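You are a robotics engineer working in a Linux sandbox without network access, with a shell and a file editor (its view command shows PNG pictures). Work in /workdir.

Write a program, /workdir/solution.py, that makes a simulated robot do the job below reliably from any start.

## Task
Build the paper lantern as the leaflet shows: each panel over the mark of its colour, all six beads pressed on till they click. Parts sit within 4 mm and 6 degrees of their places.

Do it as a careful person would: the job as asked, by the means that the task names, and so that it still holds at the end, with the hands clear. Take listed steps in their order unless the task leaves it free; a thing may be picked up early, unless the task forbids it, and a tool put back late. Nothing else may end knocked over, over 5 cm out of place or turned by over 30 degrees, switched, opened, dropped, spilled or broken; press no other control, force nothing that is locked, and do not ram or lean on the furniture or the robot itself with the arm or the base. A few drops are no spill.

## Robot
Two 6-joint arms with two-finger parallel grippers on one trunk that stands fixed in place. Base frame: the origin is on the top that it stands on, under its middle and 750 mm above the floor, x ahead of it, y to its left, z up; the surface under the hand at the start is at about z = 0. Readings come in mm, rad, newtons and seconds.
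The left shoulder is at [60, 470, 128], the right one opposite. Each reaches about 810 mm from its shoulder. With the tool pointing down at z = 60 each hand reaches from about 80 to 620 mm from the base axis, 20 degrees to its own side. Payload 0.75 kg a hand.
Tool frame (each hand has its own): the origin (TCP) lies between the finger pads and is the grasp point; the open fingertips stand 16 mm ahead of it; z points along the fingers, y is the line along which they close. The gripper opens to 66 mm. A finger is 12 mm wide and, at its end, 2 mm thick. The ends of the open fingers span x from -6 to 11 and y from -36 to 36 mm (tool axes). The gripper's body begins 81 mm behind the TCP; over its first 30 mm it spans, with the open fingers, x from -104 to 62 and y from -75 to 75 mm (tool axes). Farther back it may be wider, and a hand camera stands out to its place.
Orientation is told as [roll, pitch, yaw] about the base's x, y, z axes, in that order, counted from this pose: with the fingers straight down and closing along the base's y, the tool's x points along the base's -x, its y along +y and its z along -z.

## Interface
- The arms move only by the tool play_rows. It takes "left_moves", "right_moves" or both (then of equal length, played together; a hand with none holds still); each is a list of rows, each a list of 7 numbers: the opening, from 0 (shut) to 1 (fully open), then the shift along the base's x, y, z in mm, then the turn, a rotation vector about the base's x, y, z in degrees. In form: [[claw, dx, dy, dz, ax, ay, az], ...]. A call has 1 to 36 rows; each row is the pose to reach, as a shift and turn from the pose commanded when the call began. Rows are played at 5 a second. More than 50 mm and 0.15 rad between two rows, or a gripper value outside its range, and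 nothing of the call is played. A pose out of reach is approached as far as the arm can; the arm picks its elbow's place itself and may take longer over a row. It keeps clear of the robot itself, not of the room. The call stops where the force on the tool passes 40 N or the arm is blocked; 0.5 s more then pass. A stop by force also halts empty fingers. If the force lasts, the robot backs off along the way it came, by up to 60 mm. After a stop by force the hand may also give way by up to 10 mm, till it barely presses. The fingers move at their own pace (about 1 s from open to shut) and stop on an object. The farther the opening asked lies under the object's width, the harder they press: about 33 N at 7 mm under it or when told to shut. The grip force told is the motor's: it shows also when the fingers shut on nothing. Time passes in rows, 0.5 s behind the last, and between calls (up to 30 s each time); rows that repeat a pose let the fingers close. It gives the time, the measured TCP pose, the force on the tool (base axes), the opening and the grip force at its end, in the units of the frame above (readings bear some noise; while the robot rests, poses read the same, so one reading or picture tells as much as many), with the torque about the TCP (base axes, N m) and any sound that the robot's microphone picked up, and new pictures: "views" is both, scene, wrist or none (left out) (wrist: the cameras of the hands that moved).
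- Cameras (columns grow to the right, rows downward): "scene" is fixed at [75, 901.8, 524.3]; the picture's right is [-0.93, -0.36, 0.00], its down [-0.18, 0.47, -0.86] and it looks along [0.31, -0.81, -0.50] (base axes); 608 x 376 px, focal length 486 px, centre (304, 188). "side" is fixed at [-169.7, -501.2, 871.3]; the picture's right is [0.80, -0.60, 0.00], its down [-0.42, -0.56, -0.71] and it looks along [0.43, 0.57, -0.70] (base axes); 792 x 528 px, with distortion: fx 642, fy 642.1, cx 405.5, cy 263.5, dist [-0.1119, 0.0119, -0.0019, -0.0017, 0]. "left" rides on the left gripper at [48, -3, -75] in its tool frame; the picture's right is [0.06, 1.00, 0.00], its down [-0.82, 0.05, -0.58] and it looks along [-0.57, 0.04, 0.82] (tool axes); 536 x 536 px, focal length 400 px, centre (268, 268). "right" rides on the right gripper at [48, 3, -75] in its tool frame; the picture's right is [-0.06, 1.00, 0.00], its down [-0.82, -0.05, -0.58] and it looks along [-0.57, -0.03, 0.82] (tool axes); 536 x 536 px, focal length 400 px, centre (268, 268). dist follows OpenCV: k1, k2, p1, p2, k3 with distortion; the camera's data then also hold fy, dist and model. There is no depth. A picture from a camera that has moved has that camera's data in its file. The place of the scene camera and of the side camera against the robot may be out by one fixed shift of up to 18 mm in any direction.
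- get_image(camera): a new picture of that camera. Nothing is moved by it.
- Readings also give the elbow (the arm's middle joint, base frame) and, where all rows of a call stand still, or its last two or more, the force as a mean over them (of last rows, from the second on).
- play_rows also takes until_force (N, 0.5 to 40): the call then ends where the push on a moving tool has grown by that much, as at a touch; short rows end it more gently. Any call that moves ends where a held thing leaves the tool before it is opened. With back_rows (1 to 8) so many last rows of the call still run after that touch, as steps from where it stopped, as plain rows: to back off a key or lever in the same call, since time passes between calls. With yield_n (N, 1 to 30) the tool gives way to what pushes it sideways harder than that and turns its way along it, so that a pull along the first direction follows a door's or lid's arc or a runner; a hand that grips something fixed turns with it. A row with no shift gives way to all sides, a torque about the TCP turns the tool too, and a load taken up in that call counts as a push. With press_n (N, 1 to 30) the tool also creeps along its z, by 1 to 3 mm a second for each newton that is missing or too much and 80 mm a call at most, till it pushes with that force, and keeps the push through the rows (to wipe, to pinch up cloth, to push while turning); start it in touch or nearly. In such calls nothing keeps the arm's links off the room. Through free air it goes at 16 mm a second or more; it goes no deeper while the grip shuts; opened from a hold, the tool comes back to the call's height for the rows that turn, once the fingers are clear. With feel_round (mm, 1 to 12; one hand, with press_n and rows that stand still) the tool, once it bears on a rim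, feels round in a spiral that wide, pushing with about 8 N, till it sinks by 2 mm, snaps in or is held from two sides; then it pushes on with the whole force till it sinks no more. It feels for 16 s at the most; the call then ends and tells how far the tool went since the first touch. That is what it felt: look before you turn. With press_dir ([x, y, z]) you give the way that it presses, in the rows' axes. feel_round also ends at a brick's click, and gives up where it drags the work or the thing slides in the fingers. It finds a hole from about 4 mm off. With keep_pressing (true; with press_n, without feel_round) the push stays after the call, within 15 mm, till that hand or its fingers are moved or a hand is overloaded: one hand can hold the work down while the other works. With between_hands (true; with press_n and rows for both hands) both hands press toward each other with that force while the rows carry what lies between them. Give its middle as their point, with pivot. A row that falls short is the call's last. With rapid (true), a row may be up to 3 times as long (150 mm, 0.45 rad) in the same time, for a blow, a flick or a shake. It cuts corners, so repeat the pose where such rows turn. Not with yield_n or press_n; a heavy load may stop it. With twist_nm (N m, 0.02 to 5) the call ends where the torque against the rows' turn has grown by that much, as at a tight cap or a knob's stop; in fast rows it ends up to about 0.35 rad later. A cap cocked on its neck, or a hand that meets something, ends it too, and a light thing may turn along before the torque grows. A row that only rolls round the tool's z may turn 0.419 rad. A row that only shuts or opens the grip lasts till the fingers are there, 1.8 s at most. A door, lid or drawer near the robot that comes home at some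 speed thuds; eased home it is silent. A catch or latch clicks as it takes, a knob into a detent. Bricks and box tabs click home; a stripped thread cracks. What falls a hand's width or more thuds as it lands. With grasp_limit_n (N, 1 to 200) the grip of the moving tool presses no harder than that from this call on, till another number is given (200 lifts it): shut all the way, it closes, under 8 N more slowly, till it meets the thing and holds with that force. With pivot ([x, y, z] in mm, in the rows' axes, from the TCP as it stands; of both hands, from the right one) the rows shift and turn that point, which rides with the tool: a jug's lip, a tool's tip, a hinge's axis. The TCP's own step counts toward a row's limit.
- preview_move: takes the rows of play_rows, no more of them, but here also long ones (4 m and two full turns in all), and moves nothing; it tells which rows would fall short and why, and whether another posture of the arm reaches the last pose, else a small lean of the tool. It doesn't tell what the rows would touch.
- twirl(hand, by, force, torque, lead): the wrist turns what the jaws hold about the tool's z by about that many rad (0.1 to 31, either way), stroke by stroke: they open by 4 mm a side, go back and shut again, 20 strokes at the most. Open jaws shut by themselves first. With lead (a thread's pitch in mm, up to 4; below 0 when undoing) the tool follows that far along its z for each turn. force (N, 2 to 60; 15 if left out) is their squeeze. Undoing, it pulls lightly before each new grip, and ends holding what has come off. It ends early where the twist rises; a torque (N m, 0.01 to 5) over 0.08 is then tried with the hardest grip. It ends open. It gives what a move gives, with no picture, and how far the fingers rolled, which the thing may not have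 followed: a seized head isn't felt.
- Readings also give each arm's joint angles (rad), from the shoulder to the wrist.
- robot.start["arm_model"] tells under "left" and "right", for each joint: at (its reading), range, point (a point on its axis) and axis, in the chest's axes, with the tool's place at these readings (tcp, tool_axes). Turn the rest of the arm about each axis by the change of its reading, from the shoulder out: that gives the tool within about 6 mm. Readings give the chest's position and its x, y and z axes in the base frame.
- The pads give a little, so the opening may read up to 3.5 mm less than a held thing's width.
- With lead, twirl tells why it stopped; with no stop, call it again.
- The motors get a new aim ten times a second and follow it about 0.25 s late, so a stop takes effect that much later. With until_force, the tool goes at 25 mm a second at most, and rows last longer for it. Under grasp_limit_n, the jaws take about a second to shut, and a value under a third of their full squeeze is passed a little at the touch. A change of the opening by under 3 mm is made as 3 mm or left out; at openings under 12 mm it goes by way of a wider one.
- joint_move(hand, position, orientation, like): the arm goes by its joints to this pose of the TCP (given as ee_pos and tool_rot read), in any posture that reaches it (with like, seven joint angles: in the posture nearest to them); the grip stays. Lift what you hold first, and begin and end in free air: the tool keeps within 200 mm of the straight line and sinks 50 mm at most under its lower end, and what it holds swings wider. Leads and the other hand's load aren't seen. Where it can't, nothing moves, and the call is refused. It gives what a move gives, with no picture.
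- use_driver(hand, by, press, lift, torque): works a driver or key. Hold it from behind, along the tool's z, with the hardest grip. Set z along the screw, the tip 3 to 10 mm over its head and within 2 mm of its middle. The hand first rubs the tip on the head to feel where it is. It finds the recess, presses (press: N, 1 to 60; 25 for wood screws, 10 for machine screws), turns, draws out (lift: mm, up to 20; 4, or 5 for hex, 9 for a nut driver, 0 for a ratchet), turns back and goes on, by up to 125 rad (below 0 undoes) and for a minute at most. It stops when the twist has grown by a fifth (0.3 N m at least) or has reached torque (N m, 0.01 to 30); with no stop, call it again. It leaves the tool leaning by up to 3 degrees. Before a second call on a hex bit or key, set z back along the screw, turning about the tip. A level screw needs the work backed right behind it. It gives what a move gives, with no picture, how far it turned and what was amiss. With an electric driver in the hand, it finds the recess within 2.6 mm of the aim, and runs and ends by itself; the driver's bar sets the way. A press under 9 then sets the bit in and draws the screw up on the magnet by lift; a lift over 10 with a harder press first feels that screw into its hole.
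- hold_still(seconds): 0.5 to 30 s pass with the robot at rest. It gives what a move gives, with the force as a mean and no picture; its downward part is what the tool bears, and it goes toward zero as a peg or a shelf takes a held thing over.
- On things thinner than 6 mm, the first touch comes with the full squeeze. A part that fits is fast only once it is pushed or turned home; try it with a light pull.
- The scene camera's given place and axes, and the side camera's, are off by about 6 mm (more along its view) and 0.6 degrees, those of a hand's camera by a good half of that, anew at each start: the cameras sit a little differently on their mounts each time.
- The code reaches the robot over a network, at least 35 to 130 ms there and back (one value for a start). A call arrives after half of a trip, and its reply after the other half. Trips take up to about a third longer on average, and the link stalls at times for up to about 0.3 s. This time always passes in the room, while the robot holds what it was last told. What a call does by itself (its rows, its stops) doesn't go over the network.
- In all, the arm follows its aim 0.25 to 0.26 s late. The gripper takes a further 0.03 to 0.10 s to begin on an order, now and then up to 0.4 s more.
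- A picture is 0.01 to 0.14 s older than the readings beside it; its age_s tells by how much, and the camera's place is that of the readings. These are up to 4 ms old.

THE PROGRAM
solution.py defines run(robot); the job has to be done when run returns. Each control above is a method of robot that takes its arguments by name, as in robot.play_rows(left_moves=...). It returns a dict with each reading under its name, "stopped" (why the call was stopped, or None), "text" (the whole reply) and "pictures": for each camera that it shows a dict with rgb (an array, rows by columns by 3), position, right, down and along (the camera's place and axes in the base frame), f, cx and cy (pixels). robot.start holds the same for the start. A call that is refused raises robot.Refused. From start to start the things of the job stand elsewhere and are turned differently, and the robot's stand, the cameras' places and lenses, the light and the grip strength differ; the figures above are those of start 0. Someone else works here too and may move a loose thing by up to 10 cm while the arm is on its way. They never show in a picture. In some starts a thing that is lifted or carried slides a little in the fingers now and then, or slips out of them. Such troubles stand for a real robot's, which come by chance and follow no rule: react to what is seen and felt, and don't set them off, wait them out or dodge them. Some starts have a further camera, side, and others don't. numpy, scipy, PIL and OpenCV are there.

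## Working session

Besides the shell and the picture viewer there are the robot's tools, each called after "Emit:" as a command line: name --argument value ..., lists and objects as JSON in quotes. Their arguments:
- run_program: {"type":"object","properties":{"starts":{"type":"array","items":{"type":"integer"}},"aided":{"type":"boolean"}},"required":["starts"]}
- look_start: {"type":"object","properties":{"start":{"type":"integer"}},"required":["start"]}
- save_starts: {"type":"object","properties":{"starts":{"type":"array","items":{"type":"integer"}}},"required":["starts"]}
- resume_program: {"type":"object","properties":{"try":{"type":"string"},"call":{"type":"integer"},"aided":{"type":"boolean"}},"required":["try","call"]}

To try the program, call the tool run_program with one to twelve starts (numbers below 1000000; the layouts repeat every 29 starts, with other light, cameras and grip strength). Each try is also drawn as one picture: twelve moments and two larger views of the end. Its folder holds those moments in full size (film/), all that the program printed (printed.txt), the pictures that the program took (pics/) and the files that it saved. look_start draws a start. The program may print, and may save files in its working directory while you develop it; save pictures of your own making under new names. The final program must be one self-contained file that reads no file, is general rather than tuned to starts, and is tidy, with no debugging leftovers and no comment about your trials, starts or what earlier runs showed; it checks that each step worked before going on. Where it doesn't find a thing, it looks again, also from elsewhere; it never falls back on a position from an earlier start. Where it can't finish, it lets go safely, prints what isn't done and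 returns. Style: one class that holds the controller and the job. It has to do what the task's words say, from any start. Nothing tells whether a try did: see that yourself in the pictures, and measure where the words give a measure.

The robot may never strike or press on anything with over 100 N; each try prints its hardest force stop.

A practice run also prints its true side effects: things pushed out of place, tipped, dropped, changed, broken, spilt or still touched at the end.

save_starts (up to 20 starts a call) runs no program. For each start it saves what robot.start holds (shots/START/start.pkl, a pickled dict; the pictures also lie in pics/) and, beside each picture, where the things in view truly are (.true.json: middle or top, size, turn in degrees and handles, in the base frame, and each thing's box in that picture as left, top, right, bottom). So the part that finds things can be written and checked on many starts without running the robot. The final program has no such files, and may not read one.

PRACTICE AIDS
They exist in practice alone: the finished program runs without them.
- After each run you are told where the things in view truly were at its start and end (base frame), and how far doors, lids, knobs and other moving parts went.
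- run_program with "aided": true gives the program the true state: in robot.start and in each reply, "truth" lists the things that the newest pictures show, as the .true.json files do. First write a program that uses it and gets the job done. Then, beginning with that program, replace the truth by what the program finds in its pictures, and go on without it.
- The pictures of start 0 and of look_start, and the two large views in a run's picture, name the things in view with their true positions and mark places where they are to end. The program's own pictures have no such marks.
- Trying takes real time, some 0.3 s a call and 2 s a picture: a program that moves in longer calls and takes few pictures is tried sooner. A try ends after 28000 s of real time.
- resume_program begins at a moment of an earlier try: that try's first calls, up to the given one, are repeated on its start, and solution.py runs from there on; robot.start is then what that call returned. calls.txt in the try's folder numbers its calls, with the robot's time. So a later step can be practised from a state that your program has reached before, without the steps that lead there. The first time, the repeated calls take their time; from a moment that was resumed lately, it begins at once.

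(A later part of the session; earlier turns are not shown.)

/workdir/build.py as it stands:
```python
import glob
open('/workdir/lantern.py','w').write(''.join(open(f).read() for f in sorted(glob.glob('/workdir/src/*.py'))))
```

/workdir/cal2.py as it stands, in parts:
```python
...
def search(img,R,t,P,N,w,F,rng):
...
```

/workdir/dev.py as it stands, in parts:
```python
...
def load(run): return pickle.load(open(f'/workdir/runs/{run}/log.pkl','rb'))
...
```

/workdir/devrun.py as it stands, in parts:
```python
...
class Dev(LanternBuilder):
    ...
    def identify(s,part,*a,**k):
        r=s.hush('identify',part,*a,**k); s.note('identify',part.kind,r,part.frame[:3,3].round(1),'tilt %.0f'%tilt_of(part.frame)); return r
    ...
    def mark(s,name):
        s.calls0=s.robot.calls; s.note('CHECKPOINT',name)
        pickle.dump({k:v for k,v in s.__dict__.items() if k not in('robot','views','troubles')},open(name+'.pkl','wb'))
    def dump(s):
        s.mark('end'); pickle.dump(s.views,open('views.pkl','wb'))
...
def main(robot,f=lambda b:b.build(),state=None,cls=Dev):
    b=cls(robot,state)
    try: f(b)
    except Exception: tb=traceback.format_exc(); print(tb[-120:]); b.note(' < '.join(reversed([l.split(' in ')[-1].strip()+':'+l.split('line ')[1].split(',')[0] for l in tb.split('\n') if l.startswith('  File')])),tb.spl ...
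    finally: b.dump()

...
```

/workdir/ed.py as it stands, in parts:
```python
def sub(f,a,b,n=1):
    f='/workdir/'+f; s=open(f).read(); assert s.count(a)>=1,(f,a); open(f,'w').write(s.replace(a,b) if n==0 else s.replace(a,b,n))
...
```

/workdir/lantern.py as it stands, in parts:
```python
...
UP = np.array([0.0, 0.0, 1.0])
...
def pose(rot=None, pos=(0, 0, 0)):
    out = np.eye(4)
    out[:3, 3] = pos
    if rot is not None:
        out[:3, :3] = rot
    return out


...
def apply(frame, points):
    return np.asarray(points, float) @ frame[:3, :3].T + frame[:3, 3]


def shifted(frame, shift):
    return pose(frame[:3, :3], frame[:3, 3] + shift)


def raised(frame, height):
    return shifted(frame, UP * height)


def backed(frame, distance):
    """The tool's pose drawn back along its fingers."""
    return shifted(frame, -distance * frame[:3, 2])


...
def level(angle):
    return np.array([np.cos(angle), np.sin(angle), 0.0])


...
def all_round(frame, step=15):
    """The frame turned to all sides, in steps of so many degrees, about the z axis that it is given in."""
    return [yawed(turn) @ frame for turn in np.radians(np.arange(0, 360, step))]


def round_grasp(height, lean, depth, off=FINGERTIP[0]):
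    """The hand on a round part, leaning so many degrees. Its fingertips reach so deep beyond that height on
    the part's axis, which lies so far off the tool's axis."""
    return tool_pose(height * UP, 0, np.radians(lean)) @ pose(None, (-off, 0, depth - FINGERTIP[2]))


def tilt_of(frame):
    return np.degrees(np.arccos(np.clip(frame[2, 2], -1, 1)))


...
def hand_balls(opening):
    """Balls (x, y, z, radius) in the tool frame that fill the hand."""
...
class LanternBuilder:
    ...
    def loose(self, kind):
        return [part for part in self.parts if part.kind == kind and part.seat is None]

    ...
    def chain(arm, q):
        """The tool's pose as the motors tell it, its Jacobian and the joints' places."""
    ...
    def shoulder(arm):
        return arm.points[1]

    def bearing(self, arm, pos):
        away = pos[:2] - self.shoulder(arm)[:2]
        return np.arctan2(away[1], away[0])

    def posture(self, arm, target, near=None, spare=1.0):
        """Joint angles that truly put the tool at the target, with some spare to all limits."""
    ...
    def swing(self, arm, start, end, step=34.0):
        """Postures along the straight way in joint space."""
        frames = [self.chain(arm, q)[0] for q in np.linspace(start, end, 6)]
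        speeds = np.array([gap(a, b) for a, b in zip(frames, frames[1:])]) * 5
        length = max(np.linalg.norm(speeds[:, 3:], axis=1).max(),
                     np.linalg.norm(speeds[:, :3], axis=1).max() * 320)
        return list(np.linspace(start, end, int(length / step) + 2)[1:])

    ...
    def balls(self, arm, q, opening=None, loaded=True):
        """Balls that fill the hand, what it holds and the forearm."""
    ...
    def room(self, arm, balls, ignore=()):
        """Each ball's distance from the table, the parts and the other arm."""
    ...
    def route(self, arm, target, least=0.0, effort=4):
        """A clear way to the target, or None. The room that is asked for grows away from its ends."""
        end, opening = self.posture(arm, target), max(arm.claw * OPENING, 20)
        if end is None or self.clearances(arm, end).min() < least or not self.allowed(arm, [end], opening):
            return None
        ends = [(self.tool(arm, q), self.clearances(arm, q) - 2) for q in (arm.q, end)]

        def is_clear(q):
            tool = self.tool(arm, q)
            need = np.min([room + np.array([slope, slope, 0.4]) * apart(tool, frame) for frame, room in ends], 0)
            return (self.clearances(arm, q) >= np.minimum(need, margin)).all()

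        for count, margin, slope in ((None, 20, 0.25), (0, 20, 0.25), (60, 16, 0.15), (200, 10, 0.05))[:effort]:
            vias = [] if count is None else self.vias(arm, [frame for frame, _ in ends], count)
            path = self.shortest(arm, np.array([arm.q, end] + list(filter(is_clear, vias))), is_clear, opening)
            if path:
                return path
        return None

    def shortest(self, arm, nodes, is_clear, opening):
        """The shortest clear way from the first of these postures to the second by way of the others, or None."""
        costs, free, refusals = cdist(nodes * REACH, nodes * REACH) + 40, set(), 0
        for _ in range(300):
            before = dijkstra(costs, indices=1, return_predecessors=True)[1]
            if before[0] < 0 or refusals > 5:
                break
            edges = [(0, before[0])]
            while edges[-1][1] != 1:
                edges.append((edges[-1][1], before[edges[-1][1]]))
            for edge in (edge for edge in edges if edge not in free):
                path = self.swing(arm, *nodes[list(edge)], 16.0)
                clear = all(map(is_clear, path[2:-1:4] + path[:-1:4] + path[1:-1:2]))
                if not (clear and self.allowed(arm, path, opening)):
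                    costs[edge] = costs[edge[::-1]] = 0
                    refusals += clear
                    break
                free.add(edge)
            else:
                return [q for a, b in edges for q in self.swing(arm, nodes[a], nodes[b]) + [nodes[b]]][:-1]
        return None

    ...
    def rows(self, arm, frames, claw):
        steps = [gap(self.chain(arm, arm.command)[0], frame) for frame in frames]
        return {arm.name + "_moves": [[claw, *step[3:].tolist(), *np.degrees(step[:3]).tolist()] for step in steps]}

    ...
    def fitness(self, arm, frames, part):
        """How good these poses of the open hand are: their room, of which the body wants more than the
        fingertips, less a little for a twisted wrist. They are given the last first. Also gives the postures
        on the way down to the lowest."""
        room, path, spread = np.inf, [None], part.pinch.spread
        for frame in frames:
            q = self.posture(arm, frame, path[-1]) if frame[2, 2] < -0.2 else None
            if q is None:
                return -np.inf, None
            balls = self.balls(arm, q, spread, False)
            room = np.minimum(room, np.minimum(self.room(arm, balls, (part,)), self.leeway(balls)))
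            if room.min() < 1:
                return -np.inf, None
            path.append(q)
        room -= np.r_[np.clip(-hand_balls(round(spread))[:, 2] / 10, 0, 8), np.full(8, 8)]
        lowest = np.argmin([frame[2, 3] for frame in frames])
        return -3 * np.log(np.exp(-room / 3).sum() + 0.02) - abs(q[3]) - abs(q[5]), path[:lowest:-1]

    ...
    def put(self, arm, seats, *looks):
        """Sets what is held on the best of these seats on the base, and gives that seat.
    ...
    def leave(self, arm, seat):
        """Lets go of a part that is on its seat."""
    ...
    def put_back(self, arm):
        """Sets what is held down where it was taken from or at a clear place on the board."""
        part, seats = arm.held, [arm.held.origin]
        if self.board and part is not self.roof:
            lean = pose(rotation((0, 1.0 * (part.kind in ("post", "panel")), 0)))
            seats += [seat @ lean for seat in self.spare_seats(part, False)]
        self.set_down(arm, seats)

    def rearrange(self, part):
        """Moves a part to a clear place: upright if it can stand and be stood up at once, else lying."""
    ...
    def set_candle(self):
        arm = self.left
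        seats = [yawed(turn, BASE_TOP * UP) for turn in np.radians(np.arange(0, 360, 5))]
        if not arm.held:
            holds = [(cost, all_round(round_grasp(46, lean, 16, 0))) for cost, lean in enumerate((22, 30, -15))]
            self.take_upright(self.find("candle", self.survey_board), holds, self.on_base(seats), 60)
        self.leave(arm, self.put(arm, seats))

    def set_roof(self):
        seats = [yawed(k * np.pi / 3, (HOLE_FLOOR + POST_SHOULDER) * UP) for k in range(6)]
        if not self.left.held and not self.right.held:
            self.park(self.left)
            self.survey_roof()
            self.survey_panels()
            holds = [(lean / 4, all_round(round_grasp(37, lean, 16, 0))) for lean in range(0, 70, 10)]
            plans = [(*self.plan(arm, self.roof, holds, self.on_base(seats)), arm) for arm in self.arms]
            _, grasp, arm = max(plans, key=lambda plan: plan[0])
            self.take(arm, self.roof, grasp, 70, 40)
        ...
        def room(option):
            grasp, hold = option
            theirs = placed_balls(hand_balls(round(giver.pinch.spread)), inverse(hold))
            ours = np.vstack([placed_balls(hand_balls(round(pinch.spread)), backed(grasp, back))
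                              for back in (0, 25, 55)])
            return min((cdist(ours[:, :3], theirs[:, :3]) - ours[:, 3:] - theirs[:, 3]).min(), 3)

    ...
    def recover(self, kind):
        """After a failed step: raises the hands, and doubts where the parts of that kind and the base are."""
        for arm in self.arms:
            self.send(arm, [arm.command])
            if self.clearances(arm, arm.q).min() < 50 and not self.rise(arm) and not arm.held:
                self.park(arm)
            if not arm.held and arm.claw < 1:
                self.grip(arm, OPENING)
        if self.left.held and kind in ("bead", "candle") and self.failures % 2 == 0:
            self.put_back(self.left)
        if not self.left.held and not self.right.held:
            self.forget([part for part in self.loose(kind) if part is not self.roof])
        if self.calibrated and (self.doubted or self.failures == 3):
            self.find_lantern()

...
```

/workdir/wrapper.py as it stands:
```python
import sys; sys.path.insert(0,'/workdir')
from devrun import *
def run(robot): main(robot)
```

View /workdir/runs/080_start261/film.png

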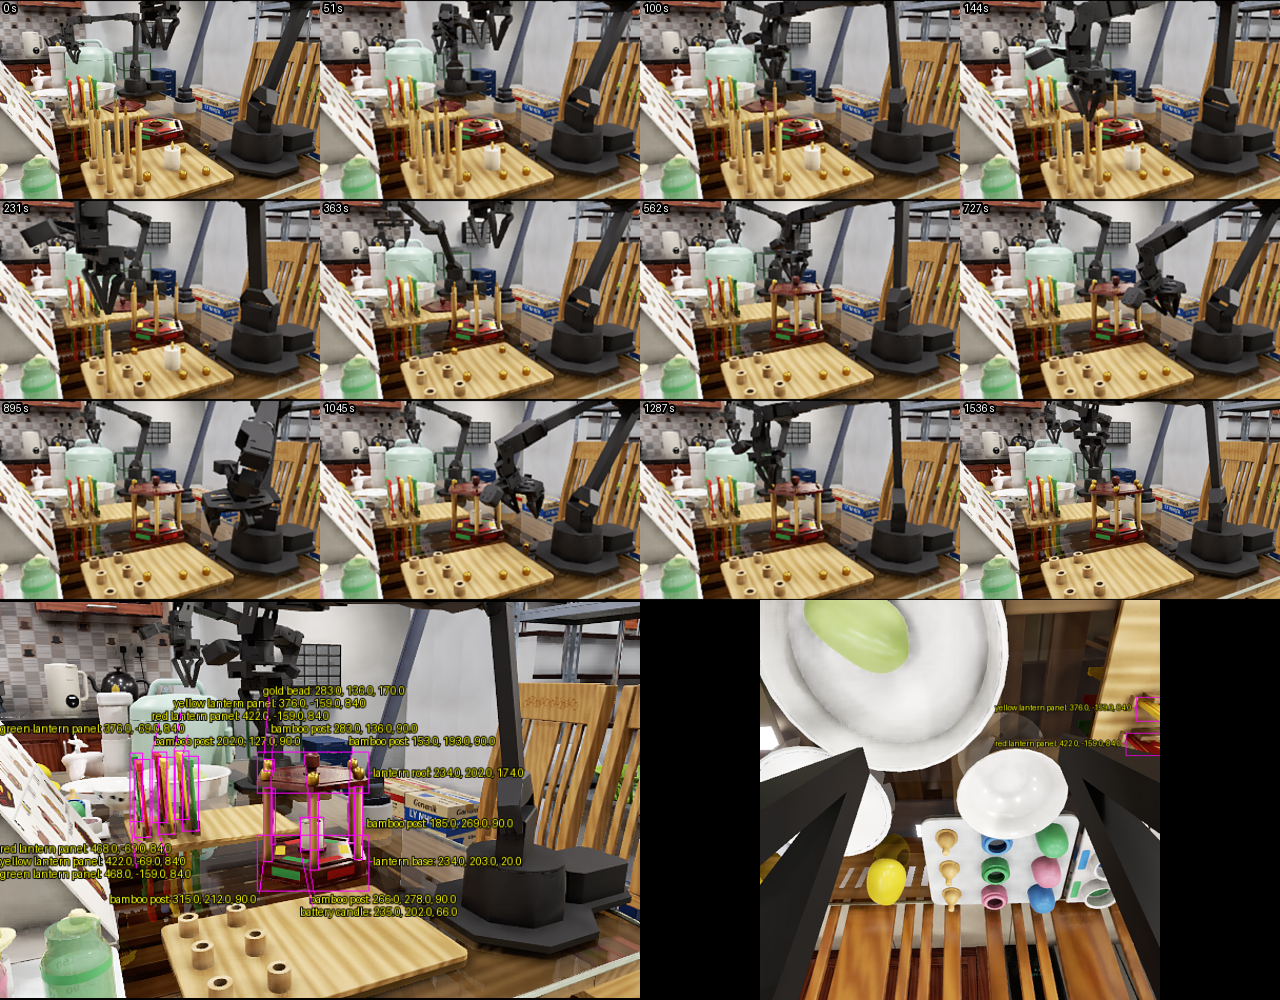

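```bash
cd /workdir; cat > e70.py <<'E'
from devrun import *
def table(b):
    a=b.left; S=b.shoulder(a)
    part=min(b.loose('bead'),key=lambda p:np.linalg.norm((p.frame[:3,3]-S)[:2]))
    b.identify(part); b.mark('tight')
    c=apply(part.frame,9*UP); out=[]
    for lean in range(-60,61,10):
        for k,g in enumerate(all_round(round_grasp(9,lean,1.5),10)):
            T=pose(None,c-9*UP)@g; fr=[raised(backed(T,50),50),backed(T,50),backed(T,20),T,raised(T,35)]
            qs=[b.posture(a,f) for f in fr]
            if qs[3] is None: continue
            row=[]
            for f,q in zip(fr,qs):
                if q is None: row.append(None); continue
                B=b.balls(a,q,27,False); r=b.room(a,B,(part,)); body=np.r_[hand_balls(27)[:,2]<-20,np.ones(8,bool)]
                F=b.chain(a,q+a.sag)[0]; out_=level(b.bearing(a,F[:3,3]))
                run=[shifted(b.chain(a,x+a.sag)[0],60*out_) for x in b.swing(a,a.q,q,120.)]
                frames=run+[shifted(F,d*out_) for d in (20,-20)]
                t=b.robot._r.preview_move(**b.rows(a,frames,27/66))['text']; b.robot.calls+=1
                row.append((r[body].min(),r[~body].min(),len(frames),t[:400]))
            out.append((lean,k*10,T,row))
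    pickle.dump((c,out),open('table.pk','wb'))
E
cat > solution.py <<'E'
import sys; sys.path.insert(0,'/workdir')
from e70 import *
def run(robot): main(robot, table)
E
```

```text
(no output)
```

Emit:
resume_program --try "078_start261" --call 307

```text
start 261: the program ran to its end; ended at 805 s after 1778 calls; force stops 0; side effects: none; picture: runs/081_start261/film.png
truly, at the start (base frame, mm): lantern base middle [234.0, 203.0, 20.0], turned -173.0 degrees; bamboo post middle [470.0, 505.0, 90.0], turned -90.0 degrees; bamboo post middle [470.0, 430.0, 90.0], turned -90.0 degrees; bamboo post middle [470.0, 355.0, 90.0], turned -90.0 degrees; bamboo post middle [410.0, 505.0, 90.0], turned -90.0 degrees; bamboo post middle [410.0, 430.0, 90.0], turned -90.0 degrees; bamboo post middle [410.0, 355.0, 90.0], turned -90.0 degrees; battery candle middle [300.0, 439.0, 42.0], turned -79.0 degrees; lantern roof middle [239.0, -147.0, 30.0], turned 104.0 degrees; red lantern panel middle [468.0, -69.0, 84.0], turned -90.0 degrees; yellow lantern panel middle [422.0, -69.0, 84.0], turned -90.0 degrees; green lantern panel middle [376.0, -69.0, 84.0], turned -90.0 degrees; red lantern panel middle [422.0, -159.0, 84.0], turned -90.0 degrees; yellow lantern panel middle [376.0, -159.0, 84.0], turned -90.0 degrees; green lantern panel middle [468.0, -159.0, 84.0], turned -90.0 degrees; gold bead middle [358.0, 330.0, 18.0], turned 153.0 degrees
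truly, at the end (base frame, mm): lantern base middle [234.0, 203.0, 20.0], turned -173.0 degrees; bamboo post middle [185.0, 269.0, 90.0], turned -144.0 degrees; bamboo post middle [153.0, 194.0, 90.0], turned -159.0 degrees; bamboo post middle [201.0, 127.0, 90.0], turned -162.0 degrees; bamboo post middle [267.0, 278.0, 90.0], turned -139.0 degrees; bamboo post middle [316.0, 212.0, 90.0], turned -130.0 degrees; bamboo post middle [283.0, 137.0, 90.0], turned -129.0 degrees; battery candle middle [235.0, 203.0, 66.0], turned -133.0 degrees; lantern roof middle [234.0, 203.0, 174.0], turned 127.0 degrees; red lantern panel middle [468.0, -69.0, 84.0], turned -90.0 degrees; yellow lantern panel middle [422.0, -69.0, 84.0], turned -90.0 degrees; green lantern panel middle [376.0, -69.0, 84.0], turned -90.0 degrees; red lantern panel middle [422.0, -159.0, 84.0], turned -90.0 degrees; yellow lantern panel middle [376.0, -159.0, 84.0], turned -90.0 degrees; green lantern panel middle [468.0, -159.0, 84.0], turned -90.0 degrees; gold bead middle [282.0, 137.0, 170.0], turned 99.0 degrees
```

```bash
cd /workdir; ls runs/081_start261; cat > t92.py <<'E'
import pickle,re,numpy as np,sys
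c,out=pickle.load(open(sys.argv[1]+'/table.pk','rb')); print(c,len(out))
def slack(r):
    if r is None: return None
    n,t=r[2],r[3]
    if 'fall short' not in t: return 20.
    m=re.search(r'row (\d+): (.*?); short by ([\d.]+) mm',t)
    if not m: return -98
    if int(m[1])==n: return 20-float(m[3]) if 'body' in m[2] else -97
    if int(m[1])==n-1: return -20-float(m[3]) if 'body' in m[2] else -97
    return -99
for lean,h,T,row in out:
    s=[slack(r) for r in row]
    if s[3]>-3 and row[3][1]>0:
        print('%4d %4d'%(lean,h),' | '.join('   none     ' if r is None else '%3.0f %3.0f %4.0f'%(min(r[0],99),min(r[1],99),x) for r,x in zip(row,s)))
E
python3 t92.py runs/081_start261 | head -150; python3 -c "
import pickle
c,out=pickle.load(open('/workdir/runs/081_start261/table.pk','rb'))
for o in out[::60]: print(o[0],o[1],o[3][3][2:])"
```

```text
calls.txt
dbg.txt
end.pkl
film
film.png
lantern_used.py
pics
printed.txt
solution.py
table.pk
tight.pkl
views.pkl
[156.71053285 371.27121724   7.9447703 ] 353
 -60    0  12  64   20 | -13  20   20 | -28   7   15 | -30   1    8 |  -3  34   -1
 -60  240   6  44   20 |  -5  28   20 | -20  13   14 | -30   3    6 |  -3  38    6
 -60  250   6  32   20 |  -5  21   20 | -20  13   15 | -30   3    6 | -17  37    5
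 -60  260 -19  22   20 |  -9  13   20 | -20  13   20 | -30   3   10 | -16  37    5
 -60  270 -35  18   20 | -37   9   20 | -32  13   20 | -41   3   14 | -32  36    9
 -60  280 -35  22   20 | -37   7   20 | -32  10   20 | -42   3   20 | -32  34   11
 -60  290 -35  24   20 | -37  10   20 | -32   8   20 | -42   0   20 | -32  34   12
 -50    0  -1  58   20 |  13  27   20 |   1  13    9 | -11   3    2 |  24  38   -5
 -50  240 -15  44   20 |  18  35   20 |  -0  16   12 |  -3   3    2 |  -3  38    2
 -50  250 -15  34   20 |   2  29   20 | -17  16   11 |  -9   3    4 |  -9  38    4
 -50  260 -16  27   20 | -19  24   20 | -19  16   14 | -19   3    6 | -19  37    4
 -50  270 -29  25   20 | -31  20   20 | -33  16   20 | -36   3   11 | -32  37    8
 -50  280 -23  28   20 | -29  20   20 | -33  16   20 | -36   3   15 | -32  37    8
 -50  290 -23  31   20 | -29  22   20 | -33  14   20 | -36   3   16 | -32  37    6
 -50  300 -23  25   20 | -29  22   20 | -33  13   20 | -36   3   20 | -32  36    9
 -50  310 -23  26   20 | -29  20   20 | -33  12   20 | -36   3   20 | -32  36   11
 -50  320 -23  31   20 | -31  20   20 | -35  12   20 | -36   3   20 | -32  37    9
 -50  330 -17  41   20 | -19  24   20 | -19  12   20 | -19   3   20 | -20  37    8
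 -50  340 -15  46   20 |   4  27   20 |   1  12   20 | -11   3   14 |   4  37    4
 -50  350 -15  51   20 |  -3  27   20 |   1  13   14 | -11   3    7 |  21  38   -3
 -40    0  -2  54   20 |  16  34   20 |  27  19    6 |  14   4   -2 |  23  39   -6
 -40  250 -13  38   20 | -16  38   20 | -11  19    9 |   1   4   -1 |   1  38    0
 -40  260 -15  34   20 | -18  34   20 | -17  19   10 | -18   4    2 |  -8  38    2
 -40  270 -29  33   20 | -32  33   20 | -34  19   16 | -32   4    9 | -21  37    6
 -40  280 -28  37   20 | -32  34   20 | -34  19   20 | -32   4   12 | -32  37    7
 -40  290 -28  39   20 | -32  36   20 | -34  19   20 | -32   4   12 | -35  37    5
 -40  300 -28  34   20 | -32  34   20 | -34  18   20 | -32   4   16 | -35  38    8
 -40  310 -28  33   20 | -32  33   20 | -34  17   20 | -32   4   20 | -32  38    8
 -40  320 -28  36   20 | -32  34   20 | -34  17   20 | -32   4   20 | -29  39    7
 -40  330 -15  41   20 | -18  34   20 | -18  17   20 | -18   4   16 |  -8  39    6
 -40  340 -10  44   20 |   4  34   20 |   4  17   15 |   4   4   11 |   5  39    3
 -40  350 -10  49   20 |  12  34   20 |  21  18   10 |  14   4    4 |  16  39   -4
 -30  270 -20  40   20 | -16  43   20 | -13  22   13 | -15   4    6 |  -7  38    5
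 -30  280 -20  41   20 | -24  43   20 | -22  22   14 | -24   4    8 | -13  38    6
 -30  290 -20  43   20 | -29  42   20 | -27  22   14 | -29   4    9 | -19  38    4
 -30  300 -20  43   20 | -29  41   20 | -27  21   16 | -29   4   13 | -13  38    6
 -30  310 -20  41   20 | -24  40   20 | -22  21   20 | -24   4   16 | -10  39    8
 -30  320 -20  40   20 | -31  40   20 | -30  21   20 | -20   4   15 | -20  39    6
 -30  330 -14  41   20 |  -8  40   20 |  -5  21   15 |  -4   4   13 |  -4  39    5
 -30  340   6  44   20 |   4  40   20 |   5  22   10 |   7   4    7 |   7  39   -1
 -30  350   6  48   20 |   4  40   20 |  15  22    6 |  15   4    0 |  15  39   -4
 -20  280   7  47   20 | -30  47   20 | -18  24   11 | -19   5    2 | -19  38    5
 -20  290   7  50   20 | -30  46   20 | -24  24   10 | -26   5    5 | -26  38    2
 -20  300   7  50   20 | -30  46   20 |  -9  24   13 |  -7   5    9 | -18  38    5
 -20  310   5  47   20 | -30  45   20 |  -8  24   15 |   2   5   12 | -18  39    7
 -20  320  -5  45   20 | -30  45   20 | -13  24   15 |  -6   5   11 | -17  40    6
 -20  330   6  45   20 | -12  45   20 |  -1  24   13 |   3   5    9 |  -5  40    5
 -20  340  16  47   20 |  -1  46   20 |  11  24    8 |  15   5    3 |  12  40    1
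 -10  300  23  61   20 | -21  50   15 | -20  25    9 |  -7   6    0 | -25  39    5
 -10  310  29  57   20 | -21  50   16 | -18  25   10 |   1   6    2 | -25  39    7
 -10  320  27  55   20 | -21  50   15 | -11  25   10 |   5   6    2 | -21  40    6
 -10  330  31  53   20 |  -8  50   14 |  -1  25    9 |  13   6    0 |  -6  41    5
  20  100   1  50   20 |  -3  47   20 |   5  24    8 |   7   5   -1 |  11  38    3
  20  110  -3  54   20 |  -7  46   20 |   3  24   11 |   5   5    2 |  10  38    4
  30   80   2  42   20 |  -1  46   20 |  -0  22    8 |  -1   4   -1 |   9  38    1
  30   90 -16  42   20 | -12  45   20 | -10  22   14 | -12   4    5 |   1  38    5
  30  100 -17  43   20 | -21  43   20 | -18  22   12 | -21   4    6 |  -5  37    2
  40   70 -11  41   20 | -17  41   20 |  -8  19   12 |   5   4    1 |   5  38    3
  40   80 -14  37   20 | -17  37   20 | -16  19   15 | -17   4    6 |  -5  38    7
  40   90 -12  37   20 | -29  37   20 | -32  19   14 | -29   4    5 | -18  37    2
  50   70 -16  36   20 |  -1  33   20 | -16  16   12 |  -6   3    2 |  -6  38    4
  50   80 -16  29   20 | -19  28   20 | -20  16   15 | -19   3    5 | -18  37    4
  60   60   1  44   20 |  19  28   20 |   6  13   12 |  -3   3    2 |  -3  38    4
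-60 0 (4, "left hand would fall short: row 4 (row 4: the arm would meet the robot's body; short by 12.0 mm and 0.0 rad; no clear posture reaches the last pose from here)")
-40 20 (3, "left hand would fall short: row 3 (row 3: the arm would meet the robot's body; short by 30.0 mm and 0.0 rad; no clear posture reaches the last pose from here)")
-20 40 (4, "left hand would fall short: row 3, 4 (row 3: the arm would meet the robot's body; short by 8.0 mm and 0.0 rad; no clear posture reaches the last pose from here)")
-10 300 (6, "left hand would fall short: row 6 (row 6: the arm would meet the robot's body; short by 20.0 mm and 0.0 rad; no clear posture reaches the last pose from here)")
10 230 (9, "left hand would fall short: row 8, 9 (row 8: the arm would meet the robot's body; short by 8.0 mm and 0.0 rad; no clear posture reaches the last pose from here)")
30 210 (10, "left hand would fall short: row 10 (row 10: the arm would meet the robot's body; short by 43.0 mm and 0.0 rad; no clear posture reaches the last pose from here)")
```

```bash
cd /workdir; cat > t93.py <<'E'
import glob,re,pickle,json,numpy as np,collections,os
rows=collections.defaultdict(list)
for d in sorted(glob.glob('runs/0[5-7]*_start*')):
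    if not os.path.exists(d+'/dbg.txt'): continue
    n=int(d.split('start')[1])%29
    th=[t for f in glob.glob(f'shots/{n}/pics/*.true.json') for t in (lambda j:j if isinstance(j,list) else j.get('things',[]))(json.load(open(f))) if 'base' in t['name']]
    base=np.array(th[0].get('centre',th[0].get('middle')))[:2]
    last=None
    for l in open(d+'/dbg.txt'):
        m=re.search(r'identify bead True \[\s*([-\d.]+)\s+([-\d.]+)\s+([-\d.]+)\s*\] tilt (\d+)',l)
        if m: last=[np.array([float(m[1]),float(m[2])]),int(m[4]),-np.inf,d[5:8]]; rows[n].append((last,base))
        m=re.search(r'plan left bead.*score (\S+)',l)
        if m and last: last[2]=max(last[2],float(m[1]))
for n in sorted(rows):
    groups=[]
    for (p,t,s,r),base in rows[n]:
        for g in groups:
            if np.linalg.norm(g[0]-p)<12: g[2].append(round(s) if s>-99 else -99); break
        else: groups.append([p,t,[round(s) if s>-99 else -99],base])
    for p,t,s,base in groups:
        r,dd=np.linalg.norm(p-(60,470)),np.linalg.norm(p-base)
        if (r<215 or dd<190) : print(n,p.round(),'tilt',t,'r %.0f d %.0f'%(r,dd),s)
E
python3 t93.py
```

```text
0 [361. 325.] tilt 0 r 334 d 176 [-2, -2]
0 [240. 376.] tilt 0 r 203 d 173 [-2, -2]
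0 [161. 378.] tilt 102 r 137 d 189 [-10, -99, -32]
0 [318. 349.] tilt 85 r 285 d 168 [-6, -2, -3]
0 [251. 500.] tilt 0 r 194 d 297 [-2, -2]
0 [326. 336.] tilt 88 r 298 d 162 [-8]
1 [198. 433.] tilt 0 r 143 d 307 [-4]
1 [250. 443.] tilt 0 r 192 d 317 [-2]
1 [200. 501.] tilt 0 r 144 d 375 [-2]
1 [235. 559.] tilt 0 r 197 d 432 [-3]
2 [214. 330.] tilt 0 r 209 d 213 [-2, -2]
2 [323. 300.] tilt 0 r 313 d 175 [-2, -2]
2 [250. 540.] tilt 0 r 202 d 413 [-2]
4 [217. 370.] tilt 0 r 186 d 300 [-2, -2, -2, -2, -2]
4 [255. 460.] tilt 0 r 195 d 391 [-2, -2, -2, -2, -2]
4 [191. 466.] tilt 82 r 131 d 397 [-24, -26, -13, -7, -29]
4 [376.  49.] tilt 116 r 527 d 157 [-5]
5 [257. 356.] tilt 0 r 228 d 186 [-2, -2]
5 [246. 504.] tilt 0 r 189 d 333 [-2, -2]
5 [191. 523.] tilt 91 r 141 d 363 [-6, -17, -11, -24]
5 [315. 358.] tilt 85 r 279 d 185 [-9, -2, -8, -2]
6 [238. 363.] tilt 0 r 208 d 222 [-2]
6 [195. 382.] tilt 0 r 161 d 244 [-2]
6 [224. 563.] tilt 0 r 188 d 422 [-4]
7 [287. 273.] tilt 0 r 301 d 147 [-6, -6]
7 [180. 400.] tilt 0 r 139 d 298 [-12, -13]
7 [237. 452.] tilt 0 r 178 d 332 [-2, -2]
7 [324. 296.] tilt 0 r 317 d 171 [-2, -2]
8 [200. 332.] tilt 83 r 196 d 186 [-10]
8 [340. 342.] tilt 95 r 308 d 187 [-8, -2, -8, -2]
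8 [191. 366.] tilt 0 r 168 d 219 [-4]
8 [229. 477.] tilt 0 r 170 d 316 [-2]
9 [197. 305.] tilt 0 r 214 d 186 [-2]
9 [224. 514.] tilt 0 r 170 d 373 [-3]
10 [235. 338.] tilt 0 r 219 d 188 [-2]
10 [187. 335.] tilt 0 r 185 d 189 [-2]
10 [188. 491.] tilt 0 r 130 d 343 [-4]
11 [224. 517.] tilt 0 r 170 d 376 [-2]
11 [240. 564.] tilt 0 r 203 d 422 [-3]
12 [333. 328.] tilt 0 r 308 d 141 [-5, -4, -7]
12 [227. 366.] tilt 0 r 197 d 186 [-2, -2, -2]
12 [180. 517.] tilt 83 r 129 d 344 [-10, -7, -31]
12 [307. 381.] tilt 86 r 263 d 189 [-11, -2, -9, -2, -2]
12 [196. 558.] tilt 0 r 162 d 379 [-5, -4, -4]
12 [317. 367.] tilt 84 r 277 d 177 [-7]
14 [199. 331.] tilt 0 r 196 d 181 [-2]
14 [213. 395.] tilt 0 r 170 d 236 [-2]
14 [209. 493.] tilt 0 r 151 d 332 [-2]
15 [282. 341.] tilt 0 r 257 d 166 [-4]
15 [250. 526.] tilt 0 r 198 d 351 [-2]
17 [226. 395.] tilt 0 r 182 d 172 [-3]
17 [185. 412.] tilt 0 r 138 d 192 [-5]
17 [232. 506.] tilt 0 r 176 d 283 [-2]
17 [188. 552.] tilt 0 r 152 d 330 [-2]
18 [182. 343.] tilt 86 r 176 d 175 [-13, -99, -19, -13, -99, -28, -14, -12, -15]
18 [268. 359.] tilt 0 r 236 d 183 [-2, -3, -2, -3]
18 [203. 516.] tilt 0 r 150 d 340 [-3, -2, -2]
19 [249. 342.] tilt 0 r 228 d 186 [-2, -2]
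19 [185. 400.] tilt 0 r 143 d 247 [-99, -18, -99, -25, -18, -8]
19 [230. 516.] tilt 0 r 176 d 359 [-2, -2]
19 [221. 563.] tilt 0 r 186 d 406 [-3, -2]
20 [317. 328.] tilt 0 r 294 d 166 [-3, -3]
20 [188. 483.] tilt 0 r 128 d 320 [-7, -4, -4]
20 [315. 351.] tilt 0 r 281 d 187 [-3, -3, -3]
21 [222. 338.] tilt 0 r 210 d 150 [-6, -6, -7]
21 [231. 383.] tilt 0 r 192 d 193 [-2, -2, -2]
21 [174. 491.] tilt 79 r 116 d 311 [-16, -14, -99, -99, -7, -8]
21 [313. 364.] tilt 85 r 274 d 176 [-8, -2, 1, 6, -8, -3]
22 [237. 402.] tilt 0 r 190 d 231 [-2]
22 [204. 505.] tilt 0 r 148 d 336 [-2]
22 [256. 508.] tilt 0 r 199 d 337 [-2]
23 [204. 436.] tilt 0 r 148 d 207 [-2, -2]
23 [212. 526.] tilt 0 r 162 d 292 [-2, -2]
23 [258. 444.] tilt 0 r 200 d 204 [-2]
24 [202. 519.] tilt 0 r 150 d 362 [6]
25 [251. 558.] tilt 0 r 210 d 330 [-2]
27 [216. 369.] tilt 0 r 185 d 216 [-2, -3]
27 [226. 437.] tilt 0 r 169 d 283 [-2]
27 [197. 514.] tilt 0 r 144 d 362 [-5, -2]
28 [282. 328.] tilt 0 r 263 d 151 [-5, -5]
28 [327. 330.] tilt 0 r 301 d 162 [-3, -3]
28 [277. 353.] tilt 0 r 247 d 176 [-2]
28 [220. 384.] tilt 0 r 181 d 215 [-2, -2]
```

```bash
cd /workdir && cp -r src src_v14 && python3 - <<'E'
from ed import *
sub(E,'''        room, path, spread = np.inf, [None], part.pinch.spread
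''','''        room, path, spread = np.inf, [None], part.pinch.spread
        wanted = np.r_[np.clip(-hand_balls(round(spread))[:, 2] / 10, 0, 8), np.full(8, 8)]
''')
sub(E,'''            if room.min() < 1:
''','''            if (room < np.maximum(wanted / 2, 1)).any():
''')
sub(E,'''        room -= np.r_[np.clip(-hand_balls(round(spread))[:, 2] / 10, 0, 8), np.full(8, 8)]
''','')
sub(E,'''        return -3 * np.log(np.exp(-room / 3).sum() + 0.02) - abs(q[3]) - abs(q[5]), path[:lowest:-1]''',
'''        return -3 * np.log(np.exp((wanted - room) / 3).sum() + 0.02) - abs(q[3]) - abs(q[5]), path[:lowest:-1]''')
sub(C,'''        """A clear way to the target, or None. The room that is asked for grows away from its ends."""''',
'''        """A clear way to the target, or None. The room that is asked for grows away from its ends;
        the narrower the way, the shorter its steps."""''')
sub(C,'''        for count, margin, slope in ((None, 20, 0.25), (0, 20, 0.25), (60, 16, 0.15), (200, 10, 0.05))[:effort]:
            vias = [] if count is None else self.vias(arm, [frame for frame, _ in ends], count)
            path = self.shortest(arm, np.array([arm.q, end] + list(filter(is_clear, vias))), is_clear, opening)
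            if path:
                return path
''','''        for count, margin, slope, step in ((None, 20, 0.25, 34), (0, 20, 0.25, 34), (60, 16, 0.15, 24),
                                           (200, 10, 0.05, 12))[:effort]:
            vias = [] if count is None else self.vias(arm, [frame for frame, _ in ends], count)
            legs = self.shortest(arm, np.array([arm.q, end] + list(filter(is_clear, vias))), is_clear, opening)
            if legs:
                return [q for start, stop in legs for q in self.swing(arm, start, stop, step) + [stop]][:-1]
''')
sub(C,'''        """The shortest clear way from the first of these postures to the second by way of the others, or None."""''',
'''        """The legs of the shortest clear way from the first of these postures to the second, or None."""''')
sub(C,'''                return [q for a, b in edges for q in self.swing(arm, nodes[a], nodes[b]) + [nodes[b]]][:-1]
''','''                return [nodes[list(edge)] for edge in edges]
''')
sub(F,'''        self.leave(arm, self.put(arm, seats))

    def set_roof(self):''','''        self.leave(arm, self.put(arm, seats))
        self.fetch_beads()

    def fetch_beads(self):
        """Moves beads that lie between the lantern and the arm's foot, while no roof is in the hand's way yet."""
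        ends = [self.base.frame[:2, 3], self.shoulder(self.left)[:2]]
        for bead in self.loose("bead"):
            if cdist([bead.frame[:2, 3]], ends).sum() < 400 and self.identify(bead) and tilt_of(bead.frame) > 25:
                self.rearrange(bead)

    def set_roof(self):''')
sub(F,'''        if self.left.held and kind in ("bead", "candle") and self.failures % 2 == 0:
            self.put_back(self.left)
''','''        held = self.left.held
        if held and (held.kind != kind or (kind in ("bead", "candle") and self.failures % 2 == 0)):
            self.put_back(self.left)
''')
E
grep -n "def swing" -A8 src/c_control.py; grep -n "self.swing(" src/*.py; python3 build.py; python3 unused.py lantern.py; awk 'length>120' lantern.py; cat t8.py
```

```text
135:    def swing(self, arm, start, end, step=34.0):
136-        """Postures along the straight way in joint space."""
137-        frames = [self.chain(arm, q)[0] for q in np.linspace(start, end, 6)]
138-        speeds = np.array([gap(a, b) for a, b in zip(frames, frames[1:])]) * 5
139-        length = max(np.linalg.norm(speeds[:, 3:], axis=1).max(),
140-                     np.linalg.norm(speeds[:, :3], axis=1).max() * 320)
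141-        return list(np.linspace(start, end, int(length / step) + 2)[1:])
142-
143-    # ------------------------------------------------------------ keeping clear
src/c_control.py:195:        run_up = self.swing(arm, arm.q, path[0], 120.0)[-12:-1]
src/c_control.py:231:                return [q for start, stop in legs for q in self.swing(arm, start, stop, step) + [stop]][:-1]
src/c_control.py:245:                path = self.swing(arm, *nodes[list(edge)], 16.0)
src/c_control.py:311:        commands = self.swing(arm, arm.command, commands[0], 42.0) + commands[1:] + commands[-1:]
src/c_control.py:351:            self.send(arm, self.swing(arm, arm.command, command + back)
src/e_hand.py:174:        self.send(arm, self.swing(arm, arm.command, rest, 10.0) + [rest])
unused def run
unused def __init__
attrs never read []
record fields never read []
default never used pose rot
default never used outline spacing
default never used viewpoint roll
default never used viewpoint rise
default never used look_at roll
default never used look_at rise
default never overridden hidden but
default never used fit frame
default never used fit reaches
default never used fit slack
"""whole-job dry run on a true layout"""
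from fake import *
import json,glob
def things(n):
    T={}
    for f in glob.glob(f'/workdir/shots/{n}/pics/*.true.json'):
        for t in json.load(open(f))['things']: T[t['name'],tuple(t['centre'])]=t
    return list(T.values())
class Dry(Fake):
    def T(s,name): return [t for t in s.things if name in t['name']]
    def fr(s,t,h,extra=0):
        F=yawed(np.radians(t['yaw']+extra))@pose(rotation((0,np.radians(t.get('tilt',0)),0))); return shifted(F,np.array(t['centre'])-h*F[:3,2])
    def sight_base(s,v):
        if not s.base: s.base=s.add_part('base',s.fr(s.T('base')[0],20)); s.colours=('red','yellow','green')*2
        return True
    def sight_roof(s,v,m):
        s.roof=s.roof or s.add_part('roof',s.fr(s.T('roof')[0],22)); return True
    def survey_posts(s):
        for t in s.T('post'): s.add_part('post',s.fr(t,82)); s.add_part('cup',s.fr(t,82))
        s.floors['left']=85.
    def survey_board(s):
        assert not s.board,'second survey'
        c=np.mean([t['centre'] for t in s.T('post')],0); s.board=s.add_part('board',pose(None,(c[0]-100,c[1],0))); s.floors['left']=30.
        s.add_part('candle',s.fr(s.T('candle')[0],34))
        for t in s.T('bead'): s.add_part('bead',s.fr(t,9.5))
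        if BEADS: s.forget(s.loose('bead')[1:])
        r=np.random.default_rng(s.n)
        while len(s.loose('bead'))<6:
            p=np.array([r.uniform(190,400),c[1]+r.uniform(-100,100),8]); tilt=r.choice([0,0,0,86,125,154])
            if min(distance(q.shape,q.frame,p[None]+9*UP)[0] for q in s.parts if q is not s.board)>16: s.add_part('bead',s.fr(dict(yaw=r.uniform(0,360),tilt=tilt,centre=p+9.5*UP),9.5))
    def survey_panels(s):
        if not s.loose('panel'):
            for t in s.T('panel'): t['tilt']=0; F=s.fr(t,76,90); s.add_part('panel',F,t['name'].split()[0]); s.add_part('rack',F)
        s.floors['right']=60.
    def start_up(s):
        for a,l in zip(s.arms,LENS): a.lens=l
        super().start_up()
BEADS=0
LENS=[a.lens for a in state('025_start0').arms]
if __name__=="__main__":
  pass
for n in map(int,sys.argv[1:]) if __name__=="__main__" else []:
    st=pickle.load(open(f'/workdir/shots/{n}/start.pkl','rb')); b=Dry(Record(start=st,Refused=KeyboardInterrupt)); b.things=things(n); b.n=n
    c=time.process_time(); print('== layout',n,len(b.T('post')),len(b.T('panel')))
    try: b.build()
    except Exception: print(traceback.format_exc()[-600:])
    print('rows/5',b.t//5,'cpu %.0f'%(time.process_time()-c),flush=True)
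```

```bash
cd /workdir; sed 's/r.choice(\[0,0,0,86,125,154\])/r.choice([0,0,0,0,0,86])/' t8.py > t8b.py; export OMP_NUM_THREADS=1 OPENBLAS_NUM_THREADS=1; python3 t8b.py $(seq 0 2 28) > o1.txt 2>&1 & python3 t8b.py $(seq 1 2 27) > o2.txt 2>&1; wait; echo done
```

```text
Still running in the background as job /tmp/bash_jobs.1000/26dd6419afbe (pid 4773).
```

```bash
cd /workdir; grep -v "rearranged\|rows/5" o1.txt | tr '\n' ' '; echo; grep -v "rearranged\|rows/5" o2.txt | tr '\n' ' '
```

```text
== layout 0 6 6 The lantern is built. == layout 2 6 6 The lantern is built. == layout 4 6 6 The lantern is built. == layout 6 6 6 The lantern is built. == layout 8 6 6 The lantern is built. == layout 10 6 6 The lantern is built. == layout 12 6 6 The lantern is built. == layout 14 6 6 The lantern is built. == layout 16 6 6 The lantern is built. == layout 18 6 6 The lantern is built. 
== layout 1 6 6 The lantern is built. == layout 3 6 6 The lantern is built. == layout 5 6 6 The lantern is built. == layout 7 6 6 The lantern is built. == layout 9 6 6 The lantern is built. == layout 11 6 6 The lantern is built. == layout 13 6 6 The lantern is built. == layout 15 6 6 The lantern is built. == layout 17 6 6 The lantern is built. == layout 19 6 6 The lantern is built. == layout 21 6 6 The lantern is built. 
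```

```bash
cd /workdir; cat o1.txt o2.txt | grep -c "is built"; cat o1.txt o2.txt | grep -v "rearranged\|rows/5\|== layout\|is built"; cp wrapper.py solution.py
```

```text
29
```

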